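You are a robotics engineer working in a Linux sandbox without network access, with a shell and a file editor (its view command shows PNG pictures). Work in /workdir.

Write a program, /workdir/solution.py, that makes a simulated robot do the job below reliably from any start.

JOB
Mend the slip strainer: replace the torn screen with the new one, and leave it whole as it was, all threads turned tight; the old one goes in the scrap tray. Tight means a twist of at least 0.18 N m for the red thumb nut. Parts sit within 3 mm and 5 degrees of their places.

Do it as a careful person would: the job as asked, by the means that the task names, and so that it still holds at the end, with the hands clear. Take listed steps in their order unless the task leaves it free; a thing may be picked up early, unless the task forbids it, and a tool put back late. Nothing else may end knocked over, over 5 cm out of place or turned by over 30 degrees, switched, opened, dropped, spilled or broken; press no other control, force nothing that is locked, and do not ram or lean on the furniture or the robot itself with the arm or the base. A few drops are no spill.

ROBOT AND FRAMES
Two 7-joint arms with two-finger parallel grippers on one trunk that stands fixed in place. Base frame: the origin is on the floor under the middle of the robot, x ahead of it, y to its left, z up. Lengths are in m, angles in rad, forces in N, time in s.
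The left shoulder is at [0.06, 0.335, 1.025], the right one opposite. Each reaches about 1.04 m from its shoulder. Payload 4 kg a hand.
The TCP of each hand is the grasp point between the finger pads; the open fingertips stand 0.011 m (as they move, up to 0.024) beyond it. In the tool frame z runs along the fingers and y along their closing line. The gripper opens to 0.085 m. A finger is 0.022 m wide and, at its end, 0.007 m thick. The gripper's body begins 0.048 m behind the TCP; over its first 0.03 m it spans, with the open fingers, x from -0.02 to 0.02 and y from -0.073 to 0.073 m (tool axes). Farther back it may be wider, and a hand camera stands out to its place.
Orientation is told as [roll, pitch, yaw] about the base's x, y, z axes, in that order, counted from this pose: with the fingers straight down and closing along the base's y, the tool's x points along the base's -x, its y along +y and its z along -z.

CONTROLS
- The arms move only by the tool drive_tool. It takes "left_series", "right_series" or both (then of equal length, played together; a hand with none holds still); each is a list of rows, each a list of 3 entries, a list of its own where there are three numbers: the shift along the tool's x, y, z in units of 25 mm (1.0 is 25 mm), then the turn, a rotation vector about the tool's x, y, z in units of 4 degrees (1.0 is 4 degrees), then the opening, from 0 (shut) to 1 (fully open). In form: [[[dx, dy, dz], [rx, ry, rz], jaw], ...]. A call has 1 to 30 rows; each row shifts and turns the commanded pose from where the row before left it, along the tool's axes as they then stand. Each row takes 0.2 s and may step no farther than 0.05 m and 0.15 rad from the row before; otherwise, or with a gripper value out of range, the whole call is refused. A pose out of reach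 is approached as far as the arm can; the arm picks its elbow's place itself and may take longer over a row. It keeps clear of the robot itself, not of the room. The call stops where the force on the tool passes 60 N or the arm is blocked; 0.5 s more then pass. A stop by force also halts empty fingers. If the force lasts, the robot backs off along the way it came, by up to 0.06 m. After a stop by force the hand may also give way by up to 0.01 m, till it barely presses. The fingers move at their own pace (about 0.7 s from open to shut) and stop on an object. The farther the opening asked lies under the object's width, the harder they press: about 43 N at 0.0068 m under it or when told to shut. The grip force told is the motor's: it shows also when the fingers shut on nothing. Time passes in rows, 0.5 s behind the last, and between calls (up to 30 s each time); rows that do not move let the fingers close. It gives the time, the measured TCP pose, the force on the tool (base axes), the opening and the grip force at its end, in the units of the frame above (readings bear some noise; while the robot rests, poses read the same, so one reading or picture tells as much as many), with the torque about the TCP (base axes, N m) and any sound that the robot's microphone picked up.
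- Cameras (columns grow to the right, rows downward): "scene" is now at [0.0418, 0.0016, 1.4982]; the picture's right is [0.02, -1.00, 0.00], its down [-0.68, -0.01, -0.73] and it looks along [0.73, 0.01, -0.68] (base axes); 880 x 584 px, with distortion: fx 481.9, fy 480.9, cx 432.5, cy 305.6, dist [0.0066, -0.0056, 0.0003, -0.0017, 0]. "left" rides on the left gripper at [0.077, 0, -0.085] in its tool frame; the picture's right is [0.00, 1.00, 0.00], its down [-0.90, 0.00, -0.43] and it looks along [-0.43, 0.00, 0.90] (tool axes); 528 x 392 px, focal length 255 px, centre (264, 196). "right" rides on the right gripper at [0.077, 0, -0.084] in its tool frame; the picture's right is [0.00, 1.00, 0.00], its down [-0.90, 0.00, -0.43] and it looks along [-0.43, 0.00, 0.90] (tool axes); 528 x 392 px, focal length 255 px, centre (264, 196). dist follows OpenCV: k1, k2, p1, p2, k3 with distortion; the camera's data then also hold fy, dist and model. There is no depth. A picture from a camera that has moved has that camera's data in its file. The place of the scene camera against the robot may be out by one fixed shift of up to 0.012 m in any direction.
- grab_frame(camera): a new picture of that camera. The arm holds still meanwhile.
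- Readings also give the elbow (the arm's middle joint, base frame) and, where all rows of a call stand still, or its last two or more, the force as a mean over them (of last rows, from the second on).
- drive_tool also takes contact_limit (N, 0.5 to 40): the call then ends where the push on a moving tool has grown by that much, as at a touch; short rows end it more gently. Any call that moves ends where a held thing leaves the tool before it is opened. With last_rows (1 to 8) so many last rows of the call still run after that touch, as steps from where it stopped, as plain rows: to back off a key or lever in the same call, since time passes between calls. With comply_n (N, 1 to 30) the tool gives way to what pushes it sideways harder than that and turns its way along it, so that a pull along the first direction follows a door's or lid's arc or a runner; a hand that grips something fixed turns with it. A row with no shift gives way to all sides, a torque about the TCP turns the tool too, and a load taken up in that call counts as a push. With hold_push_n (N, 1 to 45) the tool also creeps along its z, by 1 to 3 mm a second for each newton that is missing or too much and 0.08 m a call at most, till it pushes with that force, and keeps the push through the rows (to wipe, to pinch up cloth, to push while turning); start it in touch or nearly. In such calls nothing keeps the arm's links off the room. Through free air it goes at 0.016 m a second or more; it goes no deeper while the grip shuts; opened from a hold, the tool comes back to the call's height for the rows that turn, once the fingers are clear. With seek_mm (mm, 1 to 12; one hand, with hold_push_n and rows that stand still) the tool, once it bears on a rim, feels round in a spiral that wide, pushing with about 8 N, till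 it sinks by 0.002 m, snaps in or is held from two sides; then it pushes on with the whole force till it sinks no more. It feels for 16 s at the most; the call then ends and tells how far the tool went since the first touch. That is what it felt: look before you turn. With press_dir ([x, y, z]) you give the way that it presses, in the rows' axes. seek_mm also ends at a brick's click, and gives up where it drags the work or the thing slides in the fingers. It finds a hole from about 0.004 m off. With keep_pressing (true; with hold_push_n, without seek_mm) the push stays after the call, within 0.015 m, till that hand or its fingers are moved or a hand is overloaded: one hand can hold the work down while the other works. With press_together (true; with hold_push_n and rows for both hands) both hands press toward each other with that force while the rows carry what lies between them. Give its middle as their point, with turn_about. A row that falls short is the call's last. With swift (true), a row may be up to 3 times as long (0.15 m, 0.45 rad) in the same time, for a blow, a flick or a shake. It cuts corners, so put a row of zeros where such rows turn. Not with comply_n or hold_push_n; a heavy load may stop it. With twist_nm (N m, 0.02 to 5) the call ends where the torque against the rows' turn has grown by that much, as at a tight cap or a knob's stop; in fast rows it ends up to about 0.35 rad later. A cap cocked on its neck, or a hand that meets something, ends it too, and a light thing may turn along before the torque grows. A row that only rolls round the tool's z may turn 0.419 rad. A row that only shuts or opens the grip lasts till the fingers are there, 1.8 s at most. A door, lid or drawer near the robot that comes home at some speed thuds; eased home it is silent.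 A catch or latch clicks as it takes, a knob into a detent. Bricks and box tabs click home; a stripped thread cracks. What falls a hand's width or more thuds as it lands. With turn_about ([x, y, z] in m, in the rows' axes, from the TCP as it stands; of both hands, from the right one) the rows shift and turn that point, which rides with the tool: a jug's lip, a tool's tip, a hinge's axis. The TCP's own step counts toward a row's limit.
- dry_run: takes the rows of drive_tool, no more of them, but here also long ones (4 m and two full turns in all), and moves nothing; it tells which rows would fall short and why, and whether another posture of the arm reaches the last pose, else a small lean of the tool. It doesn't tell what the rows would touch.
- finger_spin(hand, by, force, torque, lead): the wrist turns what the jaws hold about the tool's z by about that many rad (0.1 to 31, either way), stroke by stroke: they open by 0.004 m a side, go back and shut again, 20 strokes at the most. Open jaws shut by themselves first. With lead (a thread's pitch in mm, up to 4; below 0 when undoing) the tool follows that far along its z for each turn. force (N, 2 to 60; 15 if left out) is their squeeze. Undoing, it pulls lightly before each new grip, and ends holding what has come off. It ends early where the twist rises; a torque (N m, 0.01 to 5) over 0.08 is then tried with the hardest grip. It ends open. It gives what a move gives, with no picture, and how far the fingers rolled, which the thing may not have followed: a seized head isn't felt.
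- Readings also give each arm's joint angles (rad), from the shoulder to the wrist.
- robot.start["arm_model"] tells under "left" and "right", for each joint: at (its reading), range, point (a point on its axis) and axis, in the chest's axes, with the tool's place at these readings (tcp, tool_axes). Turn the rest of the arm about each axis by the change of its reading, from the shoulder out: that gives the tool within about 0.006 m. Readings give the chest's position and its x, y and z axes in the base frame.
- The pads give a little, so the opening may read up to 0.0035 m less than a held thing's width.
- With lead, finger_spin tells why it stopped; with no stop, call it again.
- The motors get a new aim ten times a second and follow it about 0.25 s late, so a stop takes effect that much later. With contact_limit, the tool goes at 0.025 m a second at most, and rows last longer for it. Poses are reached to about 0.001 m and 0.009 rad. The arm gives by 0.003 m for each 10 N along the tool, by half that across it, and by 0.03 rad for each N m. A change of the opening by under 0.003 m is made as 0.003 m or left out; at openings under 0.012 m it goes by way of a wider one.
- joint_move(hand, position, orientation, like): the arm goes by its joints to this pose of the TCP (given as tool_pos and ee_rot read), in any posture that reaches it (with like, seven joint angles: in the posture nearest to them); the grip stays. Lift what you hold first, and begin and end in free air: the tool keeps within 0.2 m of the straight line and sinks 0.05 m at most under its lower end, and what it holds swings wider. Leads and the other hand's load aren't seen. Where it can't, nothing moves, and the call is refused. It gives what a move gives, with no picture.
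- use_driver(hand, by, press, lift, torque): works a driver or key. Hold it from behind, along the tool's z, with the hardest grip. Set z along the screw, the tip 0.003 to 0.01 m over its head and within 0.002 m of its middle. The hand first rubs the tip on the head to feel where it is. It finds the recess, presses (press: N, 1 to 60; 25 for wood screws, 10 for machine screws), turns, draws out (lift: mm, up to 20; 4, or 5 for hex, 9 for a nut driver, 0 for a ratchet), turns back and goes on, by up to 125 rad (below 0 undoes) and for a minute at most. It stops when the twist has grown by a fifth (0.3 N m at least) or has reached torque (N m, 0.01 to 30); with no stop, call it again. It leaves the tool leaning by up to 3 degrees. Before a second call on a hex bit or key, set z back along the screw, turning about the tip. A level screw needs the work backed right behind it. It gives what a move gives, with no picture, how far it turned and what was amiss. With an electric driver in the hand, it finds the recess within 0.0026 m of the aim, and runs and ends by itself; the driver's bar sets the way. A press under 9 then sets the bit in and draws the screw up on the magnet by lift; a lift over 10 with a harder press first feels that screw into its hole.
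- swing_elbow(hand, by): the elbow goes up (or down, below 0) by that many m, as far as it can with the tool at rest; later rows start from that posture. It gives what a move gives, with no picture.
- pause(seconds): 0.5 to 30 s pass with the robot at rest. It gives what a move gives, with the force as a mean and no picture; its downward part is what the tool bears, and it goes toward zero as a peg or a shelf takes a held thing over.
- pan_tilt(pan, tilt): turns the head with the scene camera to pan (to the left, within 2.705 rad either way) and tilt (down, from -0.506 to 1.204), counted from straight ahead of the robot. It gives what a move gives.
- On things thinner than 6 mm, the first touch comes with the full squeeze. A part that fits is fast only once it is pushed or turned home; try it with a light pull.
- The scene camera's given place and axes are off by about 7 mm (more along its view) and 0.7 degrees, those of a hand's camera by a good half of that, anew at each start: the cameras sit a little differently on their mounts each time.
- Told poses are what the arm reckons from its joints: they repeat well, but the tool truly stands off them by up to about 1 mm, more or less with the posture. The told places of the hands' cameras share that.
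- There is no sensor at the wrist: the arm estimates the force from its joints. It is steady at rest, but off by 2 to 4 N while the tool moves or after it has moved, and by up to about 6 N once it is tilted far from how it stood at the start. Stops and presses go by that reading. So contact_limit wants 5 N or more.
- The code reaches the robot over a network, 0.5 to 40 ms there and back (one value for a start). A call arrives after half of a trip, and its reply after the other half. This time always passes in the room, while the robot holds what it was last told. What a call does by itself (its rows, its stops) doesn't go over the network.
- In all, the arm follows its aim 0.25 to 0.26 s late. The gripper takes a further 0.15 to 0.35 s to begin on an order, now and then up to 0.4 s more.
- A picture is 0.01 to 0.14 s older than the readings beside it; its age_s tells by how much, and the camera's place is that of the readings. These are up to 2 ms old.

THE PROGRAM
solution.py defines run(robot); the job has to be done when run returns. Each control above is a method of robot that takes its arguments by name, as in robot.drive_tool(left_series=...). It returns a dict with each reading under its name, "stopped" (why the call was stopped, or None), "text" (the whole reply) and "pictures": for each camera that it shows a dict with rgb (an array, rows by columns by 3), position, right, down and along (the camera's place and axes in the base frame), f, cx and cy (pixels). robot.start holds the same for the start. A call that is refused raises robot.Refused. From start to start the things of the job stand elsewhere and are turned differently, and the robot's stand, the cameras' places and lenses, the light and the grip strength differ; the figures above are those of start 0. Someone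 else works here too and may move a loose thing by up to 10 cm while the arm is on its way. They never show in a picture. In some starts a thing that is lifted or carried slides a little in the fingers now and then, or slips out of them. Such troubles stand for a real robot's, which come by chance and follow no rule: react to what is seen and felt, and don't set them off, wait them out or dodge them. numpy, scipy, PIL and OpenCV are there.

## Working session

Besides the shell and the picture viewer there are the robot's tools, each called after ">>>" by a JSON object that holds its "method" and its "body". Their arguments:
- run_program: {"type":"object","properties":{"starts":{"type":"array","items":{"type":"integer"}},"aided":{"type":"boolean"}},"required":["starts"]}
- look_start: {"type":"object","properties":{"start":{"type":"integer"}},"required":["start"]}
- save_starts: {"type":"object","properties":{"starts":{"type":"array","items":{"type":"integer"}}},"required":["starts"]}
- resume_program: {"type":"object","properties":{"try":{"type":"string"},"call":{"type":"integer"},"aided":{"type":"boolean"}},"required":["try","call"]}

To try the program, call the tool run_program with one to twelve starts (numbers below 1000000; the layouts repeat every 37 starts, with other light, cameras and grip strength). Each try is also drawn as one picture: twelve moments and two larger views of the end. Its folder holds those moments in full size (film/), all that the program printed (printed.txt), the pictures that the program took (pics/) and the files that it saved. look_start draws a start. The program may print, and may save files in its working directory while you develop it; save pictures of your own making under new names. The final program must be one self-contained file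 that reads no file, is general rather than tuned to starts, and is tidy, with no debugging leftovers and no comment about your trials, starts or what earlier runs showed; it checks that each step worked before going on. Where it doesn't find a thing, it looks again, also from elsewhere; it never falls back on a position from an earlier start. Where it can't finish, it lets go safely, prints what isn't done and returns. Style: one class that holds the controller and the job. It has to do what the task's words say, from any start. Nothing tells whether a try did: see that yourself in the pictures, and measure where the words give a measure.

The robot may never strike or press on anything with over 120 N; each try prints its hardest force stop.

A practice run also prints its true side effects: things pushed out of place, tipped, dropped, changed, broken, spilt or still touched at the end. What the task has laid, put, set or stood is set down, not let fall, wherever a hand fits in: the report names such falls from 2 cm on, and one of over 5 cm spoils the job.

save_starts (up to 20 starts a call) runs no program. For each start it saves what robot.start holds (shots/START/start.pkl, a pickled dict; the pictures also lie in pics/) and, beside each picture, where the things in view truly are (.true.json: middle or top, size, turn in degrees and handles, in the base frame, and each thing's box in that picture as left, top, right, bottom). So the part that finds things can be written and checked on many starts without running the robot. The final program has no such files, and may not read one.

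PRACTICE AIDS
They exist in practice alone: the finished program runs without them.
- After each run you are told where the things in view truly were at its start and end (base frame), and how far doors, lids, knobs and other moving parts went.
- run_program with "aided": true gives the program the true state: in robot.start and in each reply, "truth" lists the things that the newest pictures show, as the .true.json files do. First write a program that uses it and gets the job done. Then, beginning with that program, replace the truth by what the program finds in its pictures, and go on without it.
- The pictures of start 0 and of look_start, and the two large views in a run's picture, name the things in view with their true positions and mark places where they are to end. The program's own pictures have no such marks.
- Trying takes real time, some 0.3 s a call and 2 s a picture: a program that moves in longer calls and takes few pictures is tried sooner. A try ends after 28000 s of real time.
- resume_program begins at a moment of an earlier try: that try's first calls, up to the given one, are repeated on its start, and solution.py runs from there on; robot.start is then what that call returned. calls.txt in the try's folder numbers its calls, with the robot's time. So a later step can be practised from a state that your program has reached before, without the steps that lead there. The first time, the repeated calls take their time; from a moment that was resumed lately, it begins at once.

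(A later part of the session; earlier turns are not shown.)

```bash
cd /workdir; sed -n 363,450p runs/032_start1088/log.txt | grep -v "\. fit" | cut -c1-175 | grep -E "[=>]|look|drive_ .5 |contact"; echo; sed -n 838,1036p runs/032_start1094/log.txt | grep -E "[=>!]|stopped|seek" | grep -v "\. fit" | cut -c1-200 | sed 's/  */ /g'
```

```text
> advance first thumb nut table
  > pick first thumb nut table
    = plan brush bridge table left lean 0.00 [0.6600 0.2800 0.7960 y-165 l0.0] (0.3s)
    = plan first thumb nut table None (0.4s)
    = plan brush bridge table left lean 0.00 [0.6600 0.2800 0.7960 y-165 l0.0] (0.3s)
    = plan first thumb nut table None (0.4s)
    = plan_righting left lean 2.37 (0.8s)
    > close_in first thumb nut
      #193 look left (pic 50)
      = track first thumb nut True [0.5800 0.0156 0.7641 y54 l90.1] ERR [1.0, 1.6, 2.1] yaw 10.1 tilt 90 (0.0s)
      #194 drive_ l22 {'contact_limit': 8} t 740 [ 0.5752 -0.0031  0.8133] [-0.13  0.8  -2.13] F [-0. -1.  2.] w 0.0440 j7 -1.87  
      #197 look left (pic 51)
      = track first thumb nut True [0.5797 0.0157 0.7639 y54 l89.8] ERR [0.7, 1.7, 1.9] yaw 9.8 tilt 90 (0.0s)
      #200 drive_ l6 {'contact_limit': 8} t 746 [ 0.573  -0.0019  0.7814] [-0.13  0.8  -2.13] F [-1. -1.  2.] w 0.0440 j7 -1.90  
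      #202 look left (pic 52)
      = track first thumb nut True [0.5794 0.0153 0.7640 y54 l89.7] ERR [0.4, 1.3, 2.0] yaw 9.9 tilt 90 (0.0s)
    = close_in True (0.2s)
    #203 drive_ l5  t 750 [ 0.5721 -0.0021  0.7824] [-0.14  0.8  -2.13] F [-1. -1.  2.] w 0.0275 j7 -1.90  
  > place first thumb nut table
    #205 look left (pic 53)
    = watch_load [0.5801 0.0161 0.7793 y54 l89.9] ERR [1.1, 2.1, -0.7] yaw -11.9 tilt 90 hold [-0.0018  0.0005  0.0286] (0.2s)
    = plan brush bridge table left lean 0.00 [0.6600 0.2800 0.7960 y-165 l0.0] (0.3s)
    = choose_goal table None (0.4s)
    = plan brush bridge table left lean 0.00 [0.6600 0.2800 0.7960 y-165 l0.0] (0.3s)
    = choose_goal table None (0.4s)
    > hand_over first thumb nut
      #208 look left (pic 54)
      = watch_load [0.5616 0.0184 1.1017 y-65 l137.4] ERR [-0.4, 1.4, -1.3] yaw 21.8 tilt 136 hold [-0.0028  0.0005  0.0282] (0.1s)
      = plan brush bridge table left lean 0.00 [0.6600 0.2800 0.7960 y-165 l0.0] (0.3s)
      = plan first thumb nut table right lean 0.80 [0.6000 -0.0400 0.7480 y15 l0.0] (0.4s)
      #209 drive_ l5  t 764 [0.5627 0.0166 1.1306] [-0.   -0.    2.61] F [-2.  0. -0.] w 0.0275 j7 0.01  
      #212 look left (pic 55)
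      = watch_load [0.5890 -0.0073 1.1224 y-98 l73.0] ERR [-2.0, -7.3, -7.6] yaw 4.2 tilt 89 hold [-0.0055  0.0003  0.038 ] (0.2s)
      #213 drive_ r5  t 771 [ 0.3609 -0.6     1.0412] [ 0.   0.  -1.5] F [-0.  1.  1.] w 0.0452 j7 2.40  
      #216 drive_ r5  t 782 [ 0.6132 -0.1047  1.1759] [-0.62 -0.34  2.83] F [-1.  3. -1.] w 0.0452 j7 -0.62  
      #217 drive_ r14 {'contact_limit': 8} t 785 [ 0.6126 -0.0447  1.1514] [-0.62 -0.34  2.83] F [-0.  2.  0.] w 0.0452 j7 -0.64  
      #219 drive_ r7 {'contact_limit': 8} t 788 [ 0.5912 -0.0234  1.1422] [-0.62 -0.34  2.83] F [-1.  3.  0.] w 0.0452 j7 -0.62  
      #222 drive_ r5  t 792 [ 0.5946 -0.0255  1.1465] [-0.62 -0.34  2.83] F [7. 5. 6.] w 0.0112 j7 -0.62  
      #223 drive_ r5  t 796 [ 0.5969 -0.0263  1.1488] [-0.62 -0.34  2.82] F [0. 4. 0.] w 0.0447 j7 -0.63  
      #232 look left (pic 56)
      = watch_load [0.5316 0.0377 1.0917 y-62 l114.2] ERR [-0.4, -2.3, -12.3] yaw -12.0 tilt 167 hold [-0.0055  0.0003  0.038 ] (0.2s)
    = plan brush bridge table left lean 0.00 [0.6600 0.2800 0.7960 y-165 l0.0] (0.3s)
    = choose_goal table None (0.4s)
    = plan brush bridge table left lean 0.00 [0.6600 0.2800 0.7960 y-165 l0.0] (0.3s)
    = choose_goal table None (0.4s)
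    > hand_over first thumb nut
      #234 look left (pic 57)
      = watch_load [0.5591 0.0214 1.0918 y-62 l114.0] ERR [-0.9, -2.6, -13.2] yaw -12.4 tilt 167 hold [-0.0055  0.0003  0.038 ] (0.2s)

> advance brush bridge seat
 > pick brush bridge seat
 = plan brush bridge seat left lean 0.30 [0.6937 -0.0141 0.8680 y-95 l0.0] (0.0s)
 > close_in brush bridge
 = track brush bridge True [0.6292 0.2004 0.7960 y150 l0.0] ERR [0.2, 0.4, 0.0] yaw -0.2 tilt 0 (2.0s)
 = track brush bridge True [0.6292 0.2003 0.7960 y150 l0.0] ERR [0.2, 0.3, 0.0] yaw -0.2 tilt 0 (2.0s)
 = track brush bridge True [0.6295 0.1999 0.7960 y150 l0.0] ERR [0.5, -0.1, 0.0] yaw -0.0 tilt 0 (2.2s)
 = close_in True (6.4s)
 > place brush bridge seat
 = watch_load [0.6295 0.2009 0.8341 y150 l0.2] ERR [0.4, -0.1, -0.9] yaw -0.2 tilt 0 hold [-0.0006 -0.0009 0.0027] (0.3s)
 = choose_goal seat [0.6937 -0.0141 0.8680 y-95 l0.0] (0.0s)
 > set_down brush bridge seat
 = watch_load [0.6942 -0.0139 0.9536 y-95 l0.2] ERR [0.2, -1.0, -0.4] yaw 0.0 tilt 0 hold [-0.0004 -0.0001 0.0027] (0.3s)
 = watch_load [0.6948 -0.0135 0.9183 y-95 l1.3] ERR [-0.2, -0.2, 0.3] yaw -0.1 tilt 1 hold [-0. 0.0001 0.002 ] (0.3s)
 = track_stand True [0.6938 -0.0141 0.7400 y85 l0.0] ERR [0.8, 0.9, -0.0] yaw -0.2 tilt 0 (0.0s)
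 = watch_load [0.6938 -0.0139 0.9008 y-95 l0.1] ERR [-0.3, -0.9, -0.2] yaw -0.2 tilt 0 hold [-0.0003 -0.0002 0.002 ] (0.3s)
 = track_stand True [0.7028 0.0839 0.7400 y85 l0.0] ERR [9.8, 98.9, -0.0] yaw -0.2 tilt 0 (1.3s)
 = set_down False (2.2s)
 = choose_goal seat [0.7028 0.0839 0.8680 y-95 l0.0] (0.0s)
 > set_down brush bridge seat
 = watch_load [0.7028 0.0841 0.9535 y-95 l0.3] ERR [0.8, -0.9, 0.5] yaw -0.1 tilt 0 hold [-0. 0.0001 0.0021] (0.3s)
 !! set_down InterruptedError the left hand does not reach its goal
 !! place InterruptedError the left hand does not reach its goal
 !! advance InterruptedError the left hand does not reach its goal
> advance brush bridge table
 > place brush bridge table
 = watch_load [0.7038 0.0851 0.9775 y-95 l1.2] ERR [0.8, -0.3, -0.5] yaw -0.1 tilt 1 hold [-0.0002 0.0003 0.0018] (0.3s)
 = choose_goal table [0.5600 0.1800 0.7960 y-90 l0.0] (0.4s)
 > set_down brush bridge table
 = watch_load [0.5599 0.1806 0.9723 y-90 l0.6] ERR [0.1, -0.4, 0.3] yaw 0.1 tilt 1 hold [0.0011 0.0001 0.0067] (0.3s)
 = watch_load [0.5599 0.1803 0.8161 y-90 l0.5] ERR [1.0, -0.7, 0.1] yaw -0.1 tilt 1 hold [0.0015 0. 0.0066] (0.3s)
 = watch_load [0.5600 0.1799 0.8075 y-90 l0.2] ERR [1.0, -0.1, -0.5] yaw -0.1 tilt 0 hold [0.0017 0.0002 0.0069] (0.3s)
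 #466 drive_ l14 {'contact_limit': 6} t 1267 [0.5601 0.1801 0.8032] [ 0. -0.29 -1.57] F [ 0. 1. -1.] w 0.0281 j7 -1.31 stopped in row 11 (left hand): the force on the tool changed by as much a
 = watch_load [0.5602 0.1795 0.7964 y-90 l0.1] ERR [0.2, -0.5, 0.4] yaw -0.2 tilt 0 hold [0.0014 0.0001 0.0067] (0.3s)
 = set_down True (1.2s)
 = track brush bridge True [0.5601 0.1790 0.7960 y-90 l0.0] ERR [0.1, -1.0, 0.0] yaw -0.3 tilt 0 (2.1s)
> advance brush bridge seat
 > pick brush bridge seat
 = plan brush bridge seat left lean 0.30 [0.7028 0.0839 0.8680 y85 l0.0] (0.0s)
 > close_in brush bridge
 = track brush bridge True [0.5605 0.1802 0.7960 y-90 l0.0] ERR [0.5, 0.2, 0.0] yaw -0.0 tilt 0 (1.8s)
 = track brush bridge True [0.5609 0.1803 0.7960 y-90 l0.0] ERR [0.9, 0.3, 0.0] yaw -0.0 tilt 0 (2.0s)
 = track brush bridge True [0.5610 0.1798 0.7960 y-90 l0.0] ERR [1.0, -0.2, 0.0] yaw -0.1 tilt 0 (2.1s)
 = close_in True (6.1s)
 > place brush bridge seat
 = watch_load [0.5619 0.1802 0.8354 y-90 l0.7] ERR [0.9, -0.9, 0.4] yaw 0.0 tilt 0 hold [-0.0002 -0.0007 0.0016] (0.3s)
 = choose_goal seat [0.7028 0.0839 0.8680 y85 l0.0] (0.0s)
 > set_down brush bridge seat
 = watch_load [0.7033 0.0836 0.9178 y85 l0.1] ERR [0.3, -0.5, 0.8] yaw -0.1 tilt 1 hold [ 0.0001 -0.0002 0.0016] (0.3s)
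 = watch_load [0.7036 0.0835 0.9175 y85 l0.5] ERR [0.7, -0.7, 0.5] yaw 0.1 tilt 1 hold [0.0001 0.0002 0.0019] (0.3s)
 = track_stand True [0.6999 -0.0135 0.7400 y82 l0.0] ERR [0.9, -0.5, -0.0] yaw -0.2 tilt 0 (1.1s)
 = set_down False (1.7s)
 = choose_goal seat None (0.0s)
 = choose_goal table [0.6300 0.1800 0.7960 y60 l0.0] (0.4s)
 > set_down brush bridge table
 = watch_load [0.6573 0.1437 0.9546 y69 l0.2] ERR [0.2, -0.4, -0.4] yaw 0.3 tilt 0 hold [ 0.0001 -0.0001 0.0022] (0.3s)
 = watch_load [0.6291 0.1803 0.8149 y60 l1.0] ERR [-0.0, -0.9, -0.1] yaw 0.3 tilt 1 hold [ 0.0021 -0.0008 0.0072] (0.3s)
 = watch_load [0.6302 0.1799 0.8085 y60 l0.1] ERR [0.2, -0.1, -0.5] yaw 0.2 tilt 0 hold [ 0.0021 -0.0005 0.0071] (0.3s)
 #503 drive_ l13 {'contact_limit': 6} t 1331 [0.6306 0.1793 0.8034] [ 0. -0.3 -2.09] F [2. 2. 0.] w 0.0281 j7 -1.12 stopped in row 12 (left hand): the force on the tool changed by as much as w
 = watch_load [0.6306 0.1797 0.7964 y60 l0.5] ERR [0.7, -0.3, 0.4] yaw 0.4 tilt 0 hold [ 0.0024 -0.0002 0.0066] (0.3s)
 = set_down True (1.2s)
 = track brush bridge True [0.6303 0.1784 0.7960 y60 l0.0] ERR [0.3, -1.6, 0.0] yaw 0.3 tilt 0 (2.1s)
> advance brush bridge seat
 > pick brush bridge seat
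```

```bash
cd /workdir; ls; ls w | head -100; wc -l w/main.py; cat w/build.sh; diff w/main.py w/main_v8.py && echo same
```

```text
pics
runs
shots
solution.py
start0
w
a.png
b.png
base0.py
base1.py
base2.py
bridge_cases.pkl
bridge_fit.pkl
brief.sh
build.sh
cand_a.pkl
cand_b.pkl
data.py
drops.py
dv.py
e.py
e1.py
e2.py
e3.py
ed.py
exp1.py
exp2.py
exp3.py
exp4.py
exp5.py
exp6.py
exp7.py
hook.py
ik.py
main.py
main_v1.py
main_v2.py
main_v3.py
main_v4.py
main_v5.py
main_v6.py
main_v7.py
main_v8.py
mont.py
o1.txt
o2.txt
o3.txt
rv.py
sum.py
t1.py
t10.py
t11.py
t12.py
t13.py
t14.py
t15.py
t16.py
t17.py
t18.py
t19.py
t2.py
t20.py
t21.py
t22.py
t23.py
t24.py
t25.py
t26.py
t27.py
t28.py
t29.py
t3.py
t30.py
t31.py
t32.py
t33.py
t34.py
t35.py
t36.py
t37.py
t38.py
t39.py
t4.py
t40.py
t41.py
t5.py
t6.py
t7.py
t8.py
t9.py
vis.py
1566 w/main.py
#!/bin/bash
cd /workdir
if [ "$1" = final ]; then cp w/main.py solution.py; else cat w/main.py w/hook.py > solution.py; [ -n "$1" ] && cat "$1" >> solution.py; fi
python3 -c "import solution" && rm -f log.txt && echo built
same
```

```bash
cd /workdir; sed -n 1,520p w/main.py
```

```text
"""Mends the slip strainer: thumb nuts and brush bridge off, torn screen into the scrap tray, new screen in,
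bridge and nuts back on. Parts are found by fitting their outlines to the camera pictures; every grasp is
planned against the arms' reach and a height map of the table, and every step is checked by eye or by feel."""
from contextlib import suppress
from itertools import pairwise, product
from types import SimpleNamespace as Record

import cv2
import numpy as np
from scipy.spatial import cKDTree
from scipy.spatial.transform import Rotation

# The robot
SIDES = {'left': 1, 'right': -1}
FINGERS_DOWN = np.diag([-1.0, 1.0, -1.0, 1.0])
FULL_OPENING = 0.085
UPPER_ARM, FOREARM, WRIST_TO_TCP = 0.42, 0.3143, 0.3095
EASY_REACH, FULL_REACH = 0.70, 0.731
LEAST_BEND, MOST_BEND = 0.25, 2.0
STEEPEST_HAND, EASY_TILT, SELF_RIGHTING = 1.0, 0.8, 0.65
MOUNT_SIGMA = {'left': [0.003, 0.003, 0.008, 0.007, 0.007, 0.007], 'right': [0.003, 0.003, 0.008, 0.007, 0.007, 0.007],
               'scene': [0.009, 0.009, 0.014, 0.013, 0.013, 0.013]}

# The table and its map
TABLE = 0.74
TABLE_CHROMA = np.array([-0.24, -0.17])
CELL = 0.005
CELLS = np.stack(np.meshgrid(np.arange(0.3, 1.15, CELL), np.arange(-0.65, 0.75, CELL), indexing='ij'), -1)
LOWEST_STRANGER, TALLEST_STRANGER = 0.06, 0.28
MEETING = np.array([0.59, 0.0, TABLE + 0.39])

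# The strainer; heights count from the table
STUD_SPAN = 0.085
SCREEN_SEAT, BRIDGE_SEAT, NUT_SEAT, NUT_LEAD_IN = 0.087, 0.128, 0.136, 0.007
PLATE_TOP, TRAY_FLOOR = 0.008, 0.004
THREAD_PITCH_MM = 1.25
RUNNING_TORQUE, TIGHTENING_TORQUE, LOOSENING_TORQUE = 0.08, 0.4, 0.6

UP = np.array([0.0, 0.0, 1.0])
HOPELESS = 30.0
MOST_STEPS = 36


# Geometry

def frame(place=(0, 0, 0), yaw=0.0, pitch=0.0, roll=0.0):
    pose = np.eye(4)
    pose[:3, :3] = Rotation.from_euler('xyz', [roll, pitch, yaw]).as_matrix()
    pose[:3, 3] = place
    return pose


def apply(pose, points):
    return np.asarray(points) @ pose[:3, :3].T + pose[:3, 3]


def shifted(pose, shift):
    new = pose.copy()
    new[:3, 3] += shift
    return new


def at_height(pose, z):
    return shifted(pose, (z - pose[2, 3]) * UP)


def nudged(pose, step, axes=np.eye(3)):
    """The pose shifted by step[:3] and turned about its own origin by step[3:], in the given axes."""
    new = shifted(pose, axes @ step[:3])
    new[:3, :3] = Rotation.from_rotvec(axes @ step[3:]).as_matrix() @ pose[:3, :3]
    return new


def distance(first, second):
    return np.linalg.norm(first[:3, 3] - second[:3, 3])


def turn(first, second):
    return np.arccos(np.clip((np.trace(first[:3, :3].T @ second[:3, :3]) - 1) / 2, -1, 1))


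def lean(pose):
    return np.arccos(np.clip(pose[2, 2], -1, 1))


def heading(pose):
    return np.arctan2(pose[1, 0] - pose[0, 1], pose[0, 0] + pose[1, 1])


def wrap(angle):
    return (angle + np.pi) % (2 * np.pi) - np.pi


def twin_nearest(pose, other, symmetry):
    """Of the poses that look alike, turned about their own z by multiples of symmetry, the one nearest the other."""
    angle = heading(np.linalg.inv(pose) @ other)
    return pose @ frame(yaw=round(angle / symmetry) * symmetry if symmetry else angle)


def ramp(value, zero, one):
    return np.clip((value - zero) / (one - zero), 0, 1)


def steps(limit, step):
    return np.arange(-round(limit / step), round(limit / step) + 1) * step


def circle(radius, z, sides=48, x=0.0, phase=0.0):
    angle = np.arange(sides) * 2 * np.pi / sides + phase
    return np.c_[x + radius * np.cos(angle), radius * np.sin(angle), np.full(sides, z)]


def rectangle(length, width, corner, z):
    arc = circle(corner, z, 24, phase=np.pi / 24)
    return arc + np.sign(arc) * [length / 2 - corner, width / 2 - corner, 0]


def prism(outline, bottom):
    return np.vstack([outline, outline * [1, 1, 0] + bottom * UP])


def block(*sections):
    """The corners of a solid between two level rectangles, each given as (x from, x to, y from, y to, z)."""
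    return np.array([(x, y, z) for x0, x1, y0, y1, z in sections for x in (x0, x1) for y in (y0, y1)])


# The arm and the gripper

def shoulder(hand):
    return np.array([0.06, 0.335 * SIDES[hand], 1.025])


def azimuth(hand, place):
    return np.arctan2(*(np.asarray(place) - shoulder(hand))[1::-1])


def hand_pose(place, yaw, pitch=0.0, roll=0.0):
    """The fingers pointing down at that yaw, then swung about the hand's level axes."""
    return frame(place, yaw) @ nudged(np.eye(4), [0, 0, 0, roll, pitch, 0]) @ FINGERS_DOWN


def backed(tool, gap, up=UP):
    """The hand pose drawn back by gap, as nearly along up as the open fingers allow."""
    way = up - tool[:3, 1] * (up @ tool[:3, 1])
    return shifted(tool, gap * way / np.linalg.norm(way))


def waiting_pose(hand):
    return hand_pose([0.36, 0.6 * SIDES[hand], 1.04], 1.5 * SIDES[hand])


def wrist_offset(hand, tool):
    return tool[:3, 3] - WRIST_TO_TCP * tool[:3, 2] - shoulder(hand)


def wrist_bend(hand, tool):
    """How far the hand is bent down from the forearm, with the elbow up."""
    offset = wrist_offset(hand, tool)
    span, outward = np.linalg.norm(offset), offset * [1, 1, 0] / np.linalg.norm(offset[:2])
    fold = np.arccos(np.clip((span ** 2 + FOREARM ** 2 - UPPER_ARM ** 2) / (2 * span * FOREARM), -1, 1))
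    slope = np.arcsin(offset[2] / span) - fold
    return slope - np.arctan2(tool[2, 2], tool[:3, 2] @ outward)


def middle_yaw(hand, place):
    """The hand's yaw over that place with the last joint in the middle of its range."""
    return azimuth(hand, place) + SIDES[hand] * (np.pi - 0.3)


def wrist_wind(hand, tool):
    """How far the last joint stands from the middle of its range."""
    return abs(wrap(heading(tool @ FINGERS_DOWN) - middle_yaw(hand, tool[:3, 3])))


def hand_angles(tool, near_yaw):
    """Yaw, pitch and roll of a hand pose, the yaw within half a turn of near_yaw."""
    yaw = near_yaw + wrap(heading(tool @ FINGERS_DOWN) - near_yaw)
    roll, pitch, _ = Rotation.from_matrix((frame(yaw=-yaw) @ tool @ FINGERS_DOWN)[:3, :3]).as_rotvec()
    return np.array([yaw, pitch, roll])


def too_far(hand, tool, reach=FULL_REACH):
    """Whether the arm is too short, or so stretched that the wrist cannot bend far enough."""
    span = np.linalg.norm(wrist_offset(hand, tool))
    return span > reach or (span > 0.64 and wrist_bend(hand, tool) > MOST_BEND)


def too_near(hand, tool):
    """Whether the elbow comes to stand over the shoulder, where the first joint may wind round to its end."""
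    return np.linalg.norm(wrist_offset(hand, tool) - UPPER_ARM * UP) < FOREARM + 0.05


def is_workable(hand, tool, lift):
    """Whether the arm can take this pose and lift the hand from it by so much."""
    lifted = shifted(tool, lift * UP)
    return (wrist_wind(hand, tool) < 2.5 and lean(tool @ FINGERS_DOWN) < STEEPEST_HAND
            and wrist_bend(hand, tool) > LEAST_BEND
            and not (too_far(hand, tool) or too_far(hand, lifted) or too_near(hand, lifted)))


def within_reach(hand, tool, reach=FULL_REACH):
    """The pose, shifted level toward the shoulder or away from it as far as the arm needs."""
    outward = wrist_offset(hand, tool) * [1, 1, 0]
    outward *= 0.002 / np.linalg.norm(outward)
    while too_far(hand, tool, reach) and wrist_offset(hand, tool) @ outward > 0.0004:
        tool = shifted(tool, -outward)
    while too_near(hand, tool):
        tool = shifted(tool, outward)
    return tool


def finger_tip(width):
    """How far the fingertips stand beyond the TCP at this opening."""
    return np.sqrt(0.0568 ** 2 - (width / 2 - 0.0054) ** 2) - 0.0325


def finger_solids(width):
    """The fingers, their links and the palm at this opening, in the tool frame."""
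    half, tip = width / 2, finger_tip(width)
    finger = [block((-0.011, 0.011, half, half + 0.008, tip), (-0.011, 0.011, half, half + 0.008, tip - 0.038)),
              block((-0.011, 0.011, half + 0.004, half + 0.013, tip - 0.018),
                    (-0.014, 0.014, half + 0.002, half + 0.027, tip - 0.047)),
              block((-0.02, 0.02, half + 0.001, half + 0.013, tip - 0.045), (-0.02, 0.02, 0.007, 0.02, -0.085)),
              block((-0.014, 0.014, half + 0.012, half + 0.03, tip - 0.044), (-0.014, 0.014, 0.045, 0.073, -0.092))]
    palm = block((-0.038, 0.038, -0.045, 0.045, -0.08), (-0.038, 0.038, -0.045, 0.045, -0.085))
    return finger + [solid * [1, -1, 1] for solid in finger] + [palm]


def gripper_points(width):
    """Points throughout the gripper, its camera and the wrist, in the tool frame."""
    camera = block((0.05, 0.105, -0.025, 0.025, -0.072), (0.04, 0.115, -0.025, 0.025, -0.125))
    back = block((-0.061, -0.035, -0.023, 0.023, -0.08), (-0.061, -0.035, -0.023, 0.023, -0.135))
    wrist = block((-0.045, 0.088, -0.048, 0.048, -0.135), (-0.045, 0.075, -0.05, 0.05, -0.22))
    mix = np.array([[1, 0], [2 / 3, 1 / 3], [1 / 3, 2 / 3], [0, 1]])
    solids = finger_solids(width) + [camera, back, wrist]
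    return np.vstack([np.kron(mix, np.kron(mix, mix)) @ solid for solid in solids])


# The parts. Features are outlines to look for: the silhouette of a 'solid' or what shows through a 'hole', with the
# colour on its inner side (None for any edge). Marks are points that have a colour or, with a negative weight, lie
# just beside it. Sites are places to pinch.

def feature(kind, colour, *loops, facing=0, upright=None):
    """An outline. With facing 1 or -1 it shows only from the part's top or from its underside; with upright True or
    False it is used only while the part is, or is not, about upright; seen from beside, a slight lean counts."""
    return Record(kind=kind, colour=colour, loops=loops, facing=facing, upright=upright)


def site(pose, depth, swing, cost=0.0):
    """The pads close along the pose's y and reach depth past its origin, coming from within swing of its z."""
    return Record(pose=pose, depth=depth, swing=swing, cost=cost)


def make_part(name, features, solids, foot=0.0, symmetry=np.pi, marks=(), least=(0.14, 0.7, 0.24), **handling):
    """A part. A fit counts only with at least that share of its outlines seen and that agreement; to be recognised
    where it was not expected, the part has to reach the last figure as its merit in one of the views."""
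    return Record(name=name, features=features, solids=solids, foot=foot, symmetry=symmetry, marks=marks,
                  least=least, pose=None, seat=None, **handling)


def grasps(part, up):
    """The costs and tool poses, in the part's frame, of all its grasps by a hand that comes from about that side."""
    for place in part.sites:
        x, _, z = up @ place.pose[:3, :3]
        level = np.arctan2(x, z)
        for pitch in part.pitches:
            if abs(level + pitch) < place.swing:
                reach = (place.depth - 0.011 * abs(np.sin(pitch))) / np.cos(pitch)
                yield place.cost, place.pose @ frame(pitch=level + pitch) @ FINGERS_DOWN @ frame((reach - 0.0235) * UP)


def second_grasps(part, first):
    """The costs and tool poses of the grasps from the part's top while another hand holds it at the first."""
    holder, taker = cKDTree(apply(first, gripper_points(part.width[1]))), gripper_points(part.opening)
    for cost, grasp in grasps(part, UP):
        if lean(grasp @ FINGERS_DOWN) < STEEPEST_HAND and first[:3, 2] @ grasp[:3, 2] < 0.27:
            crowding = max(0.012 - holder.query(apply(grasp, taker))[0].min(), 0)
            yield cost + lean(grasp @ FINGERS_DOWN) + 2000 * crowding, grasp


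def body_points(part):
    corners = np.vstack([solid[::max(len(solid) // 16, 1)] for solid in part.solids])
    return np.vstack([corners * [k, k, 1] for k in (1, 0.75, 0.5, 0.25)])


def clearance(part, pose):
    """How far the part's lowest point is above the table."""
    return apply(pose, np.vstack(part.solids))[:, 2].min() - TABLE


def make_stand():
    plate = rectangle(0.2088, 0.1291, 0.0129, 0.0067)
    posts = [prism(circle(0.008, 0.142, 8, x), 0) for x in (-STUD_SPAN, STUD_SPAN)]
    return make_part('strainer stand', [feature('solid', 'teal', prism(plate, 0))],
                     [prism(plate, 0), prism(circle(0.0575, 0.075, 16), 0)] + posts)


def make_tray():
    rim = rectangle(0.168, 0.168, 0.0092, 0.0274)
    wall = block((0.08, 0.084, -0.084, 0.084, 0), (0.08, 0.084, -0.084, 0.084, 0.028))
    return make_part('scrap tray', [feature('solid', 'red', rim, rectangle(0.16, 0.16, 0.0092, 0))],
                     [prism(rim * [1, 1, 0.15], 0)] + [apply(frame(yaw=k * np.pi / 2), wall) for k in range(4)],
                     symmetry=np.pi / 2)


def make_screen(name, colour):
    outer, inner = circle(0.0575, 0.02), circle(0.0533, 0.02)
    features = [feature('solid', colour, prism(outer, -0.0113), circle(0.0512, -0.02)),
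                feature('hole', colour, inner, circle(0.0488, -0.016), facing=1),
                feature('solid', None, outer), feature('solid', 'darker', inner, facing=1)]
    marks = [(colour, prism(circle(0.0555, 0.017, 16), -0.009), 1.0), (colour, circle(0.068, 0.02, 16), -0.5)]
    sites = [site(frame(yaw=k * np.pi / 12) @ frame([0.0554, 0, 0.02], yaw), 0.024, 0.9)
             for k in range(24) for yaw in (-np.pi / 2, np.pi / 2)]
    wall = block((0.053, 0.056, -0.015, 0.015, 0.02), (0.053, 0.056, -0.015, 0.015, -0.011))
    solids = [prism(circle(0.0512, -0.016, 16), -0.02)] + [apply(frame(yaw=k * np.pi / 6), wall) for k in range(12)]
    return make_part(name, features, solids, foot=0.02, symmetry=0.0, marks=marks, sites=sites,
                     pitches=(0.0, 0.3, 0.45, 0.6, 0.8), width=(0.002, 0.009), opening=0.022, lift=0.09, hover=0.038,
                     entry=0.018)


def make_bridge():
    bar, slab = rectangle(0.198, 0.0268, 0.0084, 0), prism(rectangle(0.198, 0.026, 0.0084, 0), -0.01)
    knob = np.vstack([prism(circle(0.0124, 0.0226, 24), 0.009), circle(0.0104, 0.0246, 24)])
    arm, brush = (block(*[(-0.0055, 0.0055, -0.0437, 0.0437, z) for z in (-0.038, low)]) for low in (-0.045, -0.056))
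    features = [feature('solid', 'grey', prism(bar, -0.002), upright=True), feature('solid', 'black', knob),
                feature('solid', 'wood', arm), feature('solid', 'wood', arm[:, [1, 0, 2]], facing=-1),
                feature('solid', None, slab, upright=False),
                feature('solid', None, slab[:len(bar)], facing=1, upright=False),
                feature('solid', None, slab[len(bar):], facing=-1, upright=False)]
    for x in (-STUD_SPAN, STUD_SPAN):
        features += [feature('hole', 'grey', circle(0.0053, 0, 16, x), circle(0.0053, -0.002, 16, x), upright=True),
                     feature('solid', None, circle(0.0053, 0, 16, x), facing=1)]
    strip = np.array([(x, y, -0.002) for x in steps(0.092, 0.023) for y in (-0.009, 0.009) if x])
    cross = np.vstack([circle(radius, -0.043, 4) for radius in (0.024, 0.039)])
    marks = [('grey', strip, 1.0), ('grey', strip * [1, 2.4, 1], -0.7), ('wood', cross, 0.6),
             ('black', circle(0.007, 0.017, 4), 0.4), ('black', circle(0.022, 0.017, 4), -0.3)]
    halves = [frame(yaw=yaw) for yaw in (0, np.pi)]
    sites = [site(frame(-0.003 * UP) @ half, 0.021, 1.1) for half in halves]
    for end, half in product(halves, halves):
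        sites += [site(end @ frame([0, 0.031, -0.046], np.pi / 2, 0.75 * np.pi) @ half, 0.009, 1.2),
                  site(end @ frame([0.06, 0, -0.005], np.pi / 2, roll=np.pi / 2) @ half, 0.013, 1.8, 3.0)]
    return make_part('brush bridge', features, [slab, knob, brush, brush[:, [1, 0, 2]]], foot=0.056,
                     marks=marks, least=(0.14, 0.7, 0.36), sites=sites, pitches=(-0.3, 0.0, 0.25, 0.45, 0.6),
                     width=(0.005, 0.034), opening=0.047, lift=0.085, hover=0.06, entry=0.034)


def make_nut(name):
    top, underside, collar = circle(0.0148, 0.008, 8), circle(0.0148, -0.0026, 8), circle(0.008, -0.008, 16)
    features = [feature('solid', 'red', top, underside), feature('solid', None, top, facing=1),
                feature('solid', 'darker', circle(0.00415, 0.008, 8), facing=1),
                feature('solid', 'yellow', prism(collar, -0.0035), facing=-1),
                feature('solid', 'darker', circle(0.0047, -0.008, 8), facing=-1)]
    marks = [('red', prism(circle(0.012, 0.006, 8), -0.001), 1.0), ('red', circle(0.022, 0.003, 8), -1.3),
             ('yellow', circle(0.006, -0.008, 4), 0.3)]
    sites = [site(frame(yaw=k * np.pi / 12), 0.006, 2 * np.pi, 3.0 * (k % 3 > 0)) for k in range(24)]
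    return make_part(name, features, [np.vstack([top, underside, collar])], foot=0.008, symmetry=np.pi / 4, marks=marks,
                     least=(0.33, 0.89, 0.58), sites=sites, pitches=(-0.4, 0.0, 0.3, 0.55, 0.8), width=(0.022, 0.034),
                     opening=0.045, lift=0.02, hover=0.03, entry=0.013, tight=False)


def assembly(stand, parts):
    """The stand with these parts on their seats, as one thing to look for."""
    features = stand.features + [feature(item.kind, item.colour, *[apply(part.seat, loop) for loop in item.loops])
                                 for part in parts for item in part.features[:1]]
    return make_part('strainer', features, stand.solids)


# Pictures

def colour_maps(rgb):
    """For each material, how much each pixel looks like it. The table serves as the white balance."""
    image = cv2.GaussianBlur(rgb.astype(np.float32), (0, 0), 0.7)
    log = np.log(image + 8)
    chroma = np.dstack([log[..., 0] - log[..., 1], log[..., 2] - log[..., 1]])
    light = image.max(axis=2)
    cast, level = np.array([0.0, -0.03]), 160.0
    for radius in (0.16, 0.1, 0.06):
        table = (np.linalg.norm(chroma - TABLE_CHROMA - cast, axis=2) < radius) & (light > 70)
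        if table.sum() > 2000:
            cast, level = np.median(chroma[table], axis=0) - TABLE_CHROMA, float(np.median(light[table]))
    a, b = np.moveaxis(chroma - cast.astype(np.float32), 2, 0)
    hue, strength, lit = np.degrees(np.arctan2(b, a)), np.hypot(a, b), ramp(light, 15, 30)
    vivid = ramp(strength - 0.2 * ramp(light / level, 0.9, 0.45), 0.33, 0.45)

    def near(middle, spread):
        return ramp(np.abs((hue - middle + 180) % 360 - 180), spread + 8, spread) * lit

    return {'red': near(-14, 20) * ramp(strength, 0.3, 0.6),
            'green': near(-150, 13) * vivid,
            'yellow': near(-84, 12) * ramp(strength, 0.25, 0.55),
            'wood': near(-74, 14) * ramp(strength, 0.15, 0.28) * ramp(strength, 1.0, 0.7),
            'teal': near(176, 14) * ramp(strength, 0.12, 0.25),
            'grey': ramp(np.maximum(strength * 0.7, -a - 0.7 * b - 0.03), 0.22, 0.12),
            'black': ramp(light, 70, 40),
            'darker': -1.5 * np.log(image.sum(axis=2) + 20),
            'table': near(-140, 18) * ramp(-a, 0.12, 0.18) * (1 - vivid)}


def make_view(picture, mount):
    """A picture with its camera's pose, its colour maps and a mask of what is clear to see."""
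    given = np.eye(4)
    given[:3] = np.c_[picture['right'], picture['down'], picture['along'], picture['position']]
    return Record(pose=given @ mount, image=picture['rgb'].astype(np.float32), maps=colour_maps(picture['rgb']),
                  focal=np.array([picture['f'], picture.get('fy', picture['f'])]), dist=picture.get('dist'),
                  centre=np.array([picture['cx'], picture['cy']]) - 0.5, clear=np.float32(1))


def masked(view, solids):
    """The view with its border and these solids blanked out."""
    clear = np.ones(view.image.shape[:2], np.uint8)
    for corners in solids:
        cv2.fillConvexPoly(clear, cv2.convexHull(project(view, corners).astype(np.int32)), 0)
    return Record(**{**vars(view), 'clear': view.clear * cv2.erode(clear, np.ones((5, 5), np.uint8), borderValue=0)})


def project(view, points, camera=None):
    camera = view.pose if camera is None else camera
    local = (points - camera[:3, 3]) @ camera[:3, :3]
    plane = np.clip(local[..., :2] / np.maximum(local[..., 2:], 0.005), -8, 8)
    if view.dist is not None:
        k1, k2, p1, p2 = view.dist[:4]
        x, y = np.moveaxis(np.clip(plane, -1.3, 1.3), -1, 0)
        r2 = x * x + y * y
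        plane = plane + np.stack([x * r2 * (k1 + k2 * r2) + 2 * p1 * x * y + p2 * (r2 + 2 * x * x),
                                  y * r2 * (k1 + k2 * r2) + 2 * p2 * x * y + p1 * (r2 + 2 * y * y)], -1)
    return plane * view.focal + view.centre


def sample(layer, pixels):
    grid = pixels.astype(np.float32).reshape(len(pixels), -1, 2)
    return cv2.remap(layer, grid, None, cv2.INTER_LINEAR).reshape(pixels.shape[:-1] + layer.shape[2:])


def silhouette(view, pose, corners):
    """Points along the silhouette of a convex solid, in its own frame, and their outward normals in the picture."""
    pixels = project(view, apply(pose, corners))
    first = cv2.convexHull(pixels.astype(np.float32), returnPoints=False).ravel()
    second = np.roll(first, -1)
    sides = pixels[second] - pixels[first]
    lengths = np.linalg.norm(sides, axis=1) + 1e-9
    ends = np.cumsum(lengths)
    count = int(np.clip(ends[-1] / 2, 16, 300))
    along = (np.arange(count) + 0.5) * ends[-1] / count
    side = np.searchsorted(ends, along)
    rest = ((ends[side] - along) / lengths[side])[:, None]
    points = corners[first[side]] * rest + corners[second[side]] * (1 - rest)
    return points, sides[side][:, ::-1] * [1, -1] / lengths[side, None]


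def outline(view, pose, item):
    """Points along a feature's outline and their normals, which point away from the material."""
    _, beside, above = (view.pose - pose)[:3, 3] @ pose[:3, :3] / distance(view.pose, pose)
    if item.facing * above < 0 or item.upright == (lean(pose) > 0.6 - 0.48 * abs(beside)):
        return (), ()
    if item.kind == 'solid':
        return silhouette(view, pose, np.vstack(item.loops))
    points, normals = [], []
    for loop, other in (item.loops, item.loops[::-1]):
        rim, outward = silhouette(view, pose, loop)
        window = project(view, apply(pose, other)).astype(np.float32)
        shows = [cv2.pointPolygonTest(window, tuple(pixel), False) > 0 for pixel in project(view, apply(pose, rim))]
        points.append(rim[shows])
        normals.append(-outward[shows])
    return np.vstack(points), np.vstack(normals)


def find_edges(view, pixels, normals, colour, span):
    """Along each normal, the offset of the likeliest edge of that colour within span pixels, and its weight."""
    offsets = np.arange(-span - 3, span + 3.1, 0.5)
    line = pixels[:, None] + offsets[:, None] * normals[:, None]
    sideways = normals[:, None, ::-1] * [1, -1]
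    profile = sum(sample(view.image, line + k * sideways) for k in (-1, 0, 1)) / 3

    def at(values, shift):
        return values[:, 6 + shift:len(offsets) - 6 + shift]

    slope = np.linalg.norm(profile[:, 2:] - profile[:, :-2], axis=2)
    before, here, after = (at(slope, k) for k in (-2, -1, 0))
    contrast = np.linalg.norm(at(profile, 3) - at(profile, -3), axis=2) / (np.linalg.norm(at(profile, 0), axis=2) + 60)
    weight = (here >= before) * (here > after) * ramp(contrast, 0.04, 0.14) * ramp(here, 3, 8)
    weight = weight * at(sample(view.clear, line), 0)
    if colour:
        evidence = sample(view.maps[colour], line)
        weight = weight * ramp(at(evidence, -3) + at(evidence, -5) - at(evidence, 3) - at(evidence, 5), 0.2, 1.2)
    sharpest = here / (cv2.dilate(here, np.ones((1, 11), np.uint8)) + 1e-6)
    row = np.arange(len(pixels))
    best = np.argmax(weight * sharpest * np.exp(-0.7 * (offsets[6:-6] / span) ** 2), axis=1)
    before, here, after = before[row, best], here[row, best], after[row, best]
    fraction = np.clip((after - before) / np.maximum(2 * (2 * here - before - after), 1e-6), -0.5, 0.5)
    return offsets[6 + best] + 0.5 * fraction, weight[row, best]


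def guess(part, pose, sigma, axes=np.eye(3)):
    """A pose to be refined; sigma bounds its three shifts and three turns in the given axes."""
    return Record(part=part, pose=pose, sigma=np.array(sigma, float), axes=axes)


def match_edges(views, guesses, poses, span):
    """Pairs the outline points that each view shows with edges in its picture."""
    matches = []
    for v, view in enumerate(views):
        for g, (item, pose) in enumerate(zip(guesses, poses)):
            for line in item.part.features:
                points, normals = outline(view, pose, line)
                if len(points) and (line.colour or span <= 4):
                    pixels = project(view, apply(pose, points))
                    shows = sample(view.clear, pixels) > 0.9
                    if shows.any():
                        points, normals, pixels = points[shows], normals[shows], pixels[shows]
                        offset, weight = find_edges(view, pixels, normals, line.colour, span)
                        matches.append(Record(view=v, guess=g, points=points, normals=normals, weight=weight,
                                              edge=pixels + offset[:, None] * normals))
    return matches


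def fit(views, guesses, spans=(8, 5, 3, 2, 2), mount_sigma=(0,) * 6):
    """Moves the guesses, and with mount_sigma the camera on its mount, until the outlines lie on the pictures'
    edges. Rates each guess and returns the camera's correction."""
    sigma = np.concatenate([item.sigma for item in guesses] + [mount_sigma])
    free = np.flatnonzero(sigma)
```

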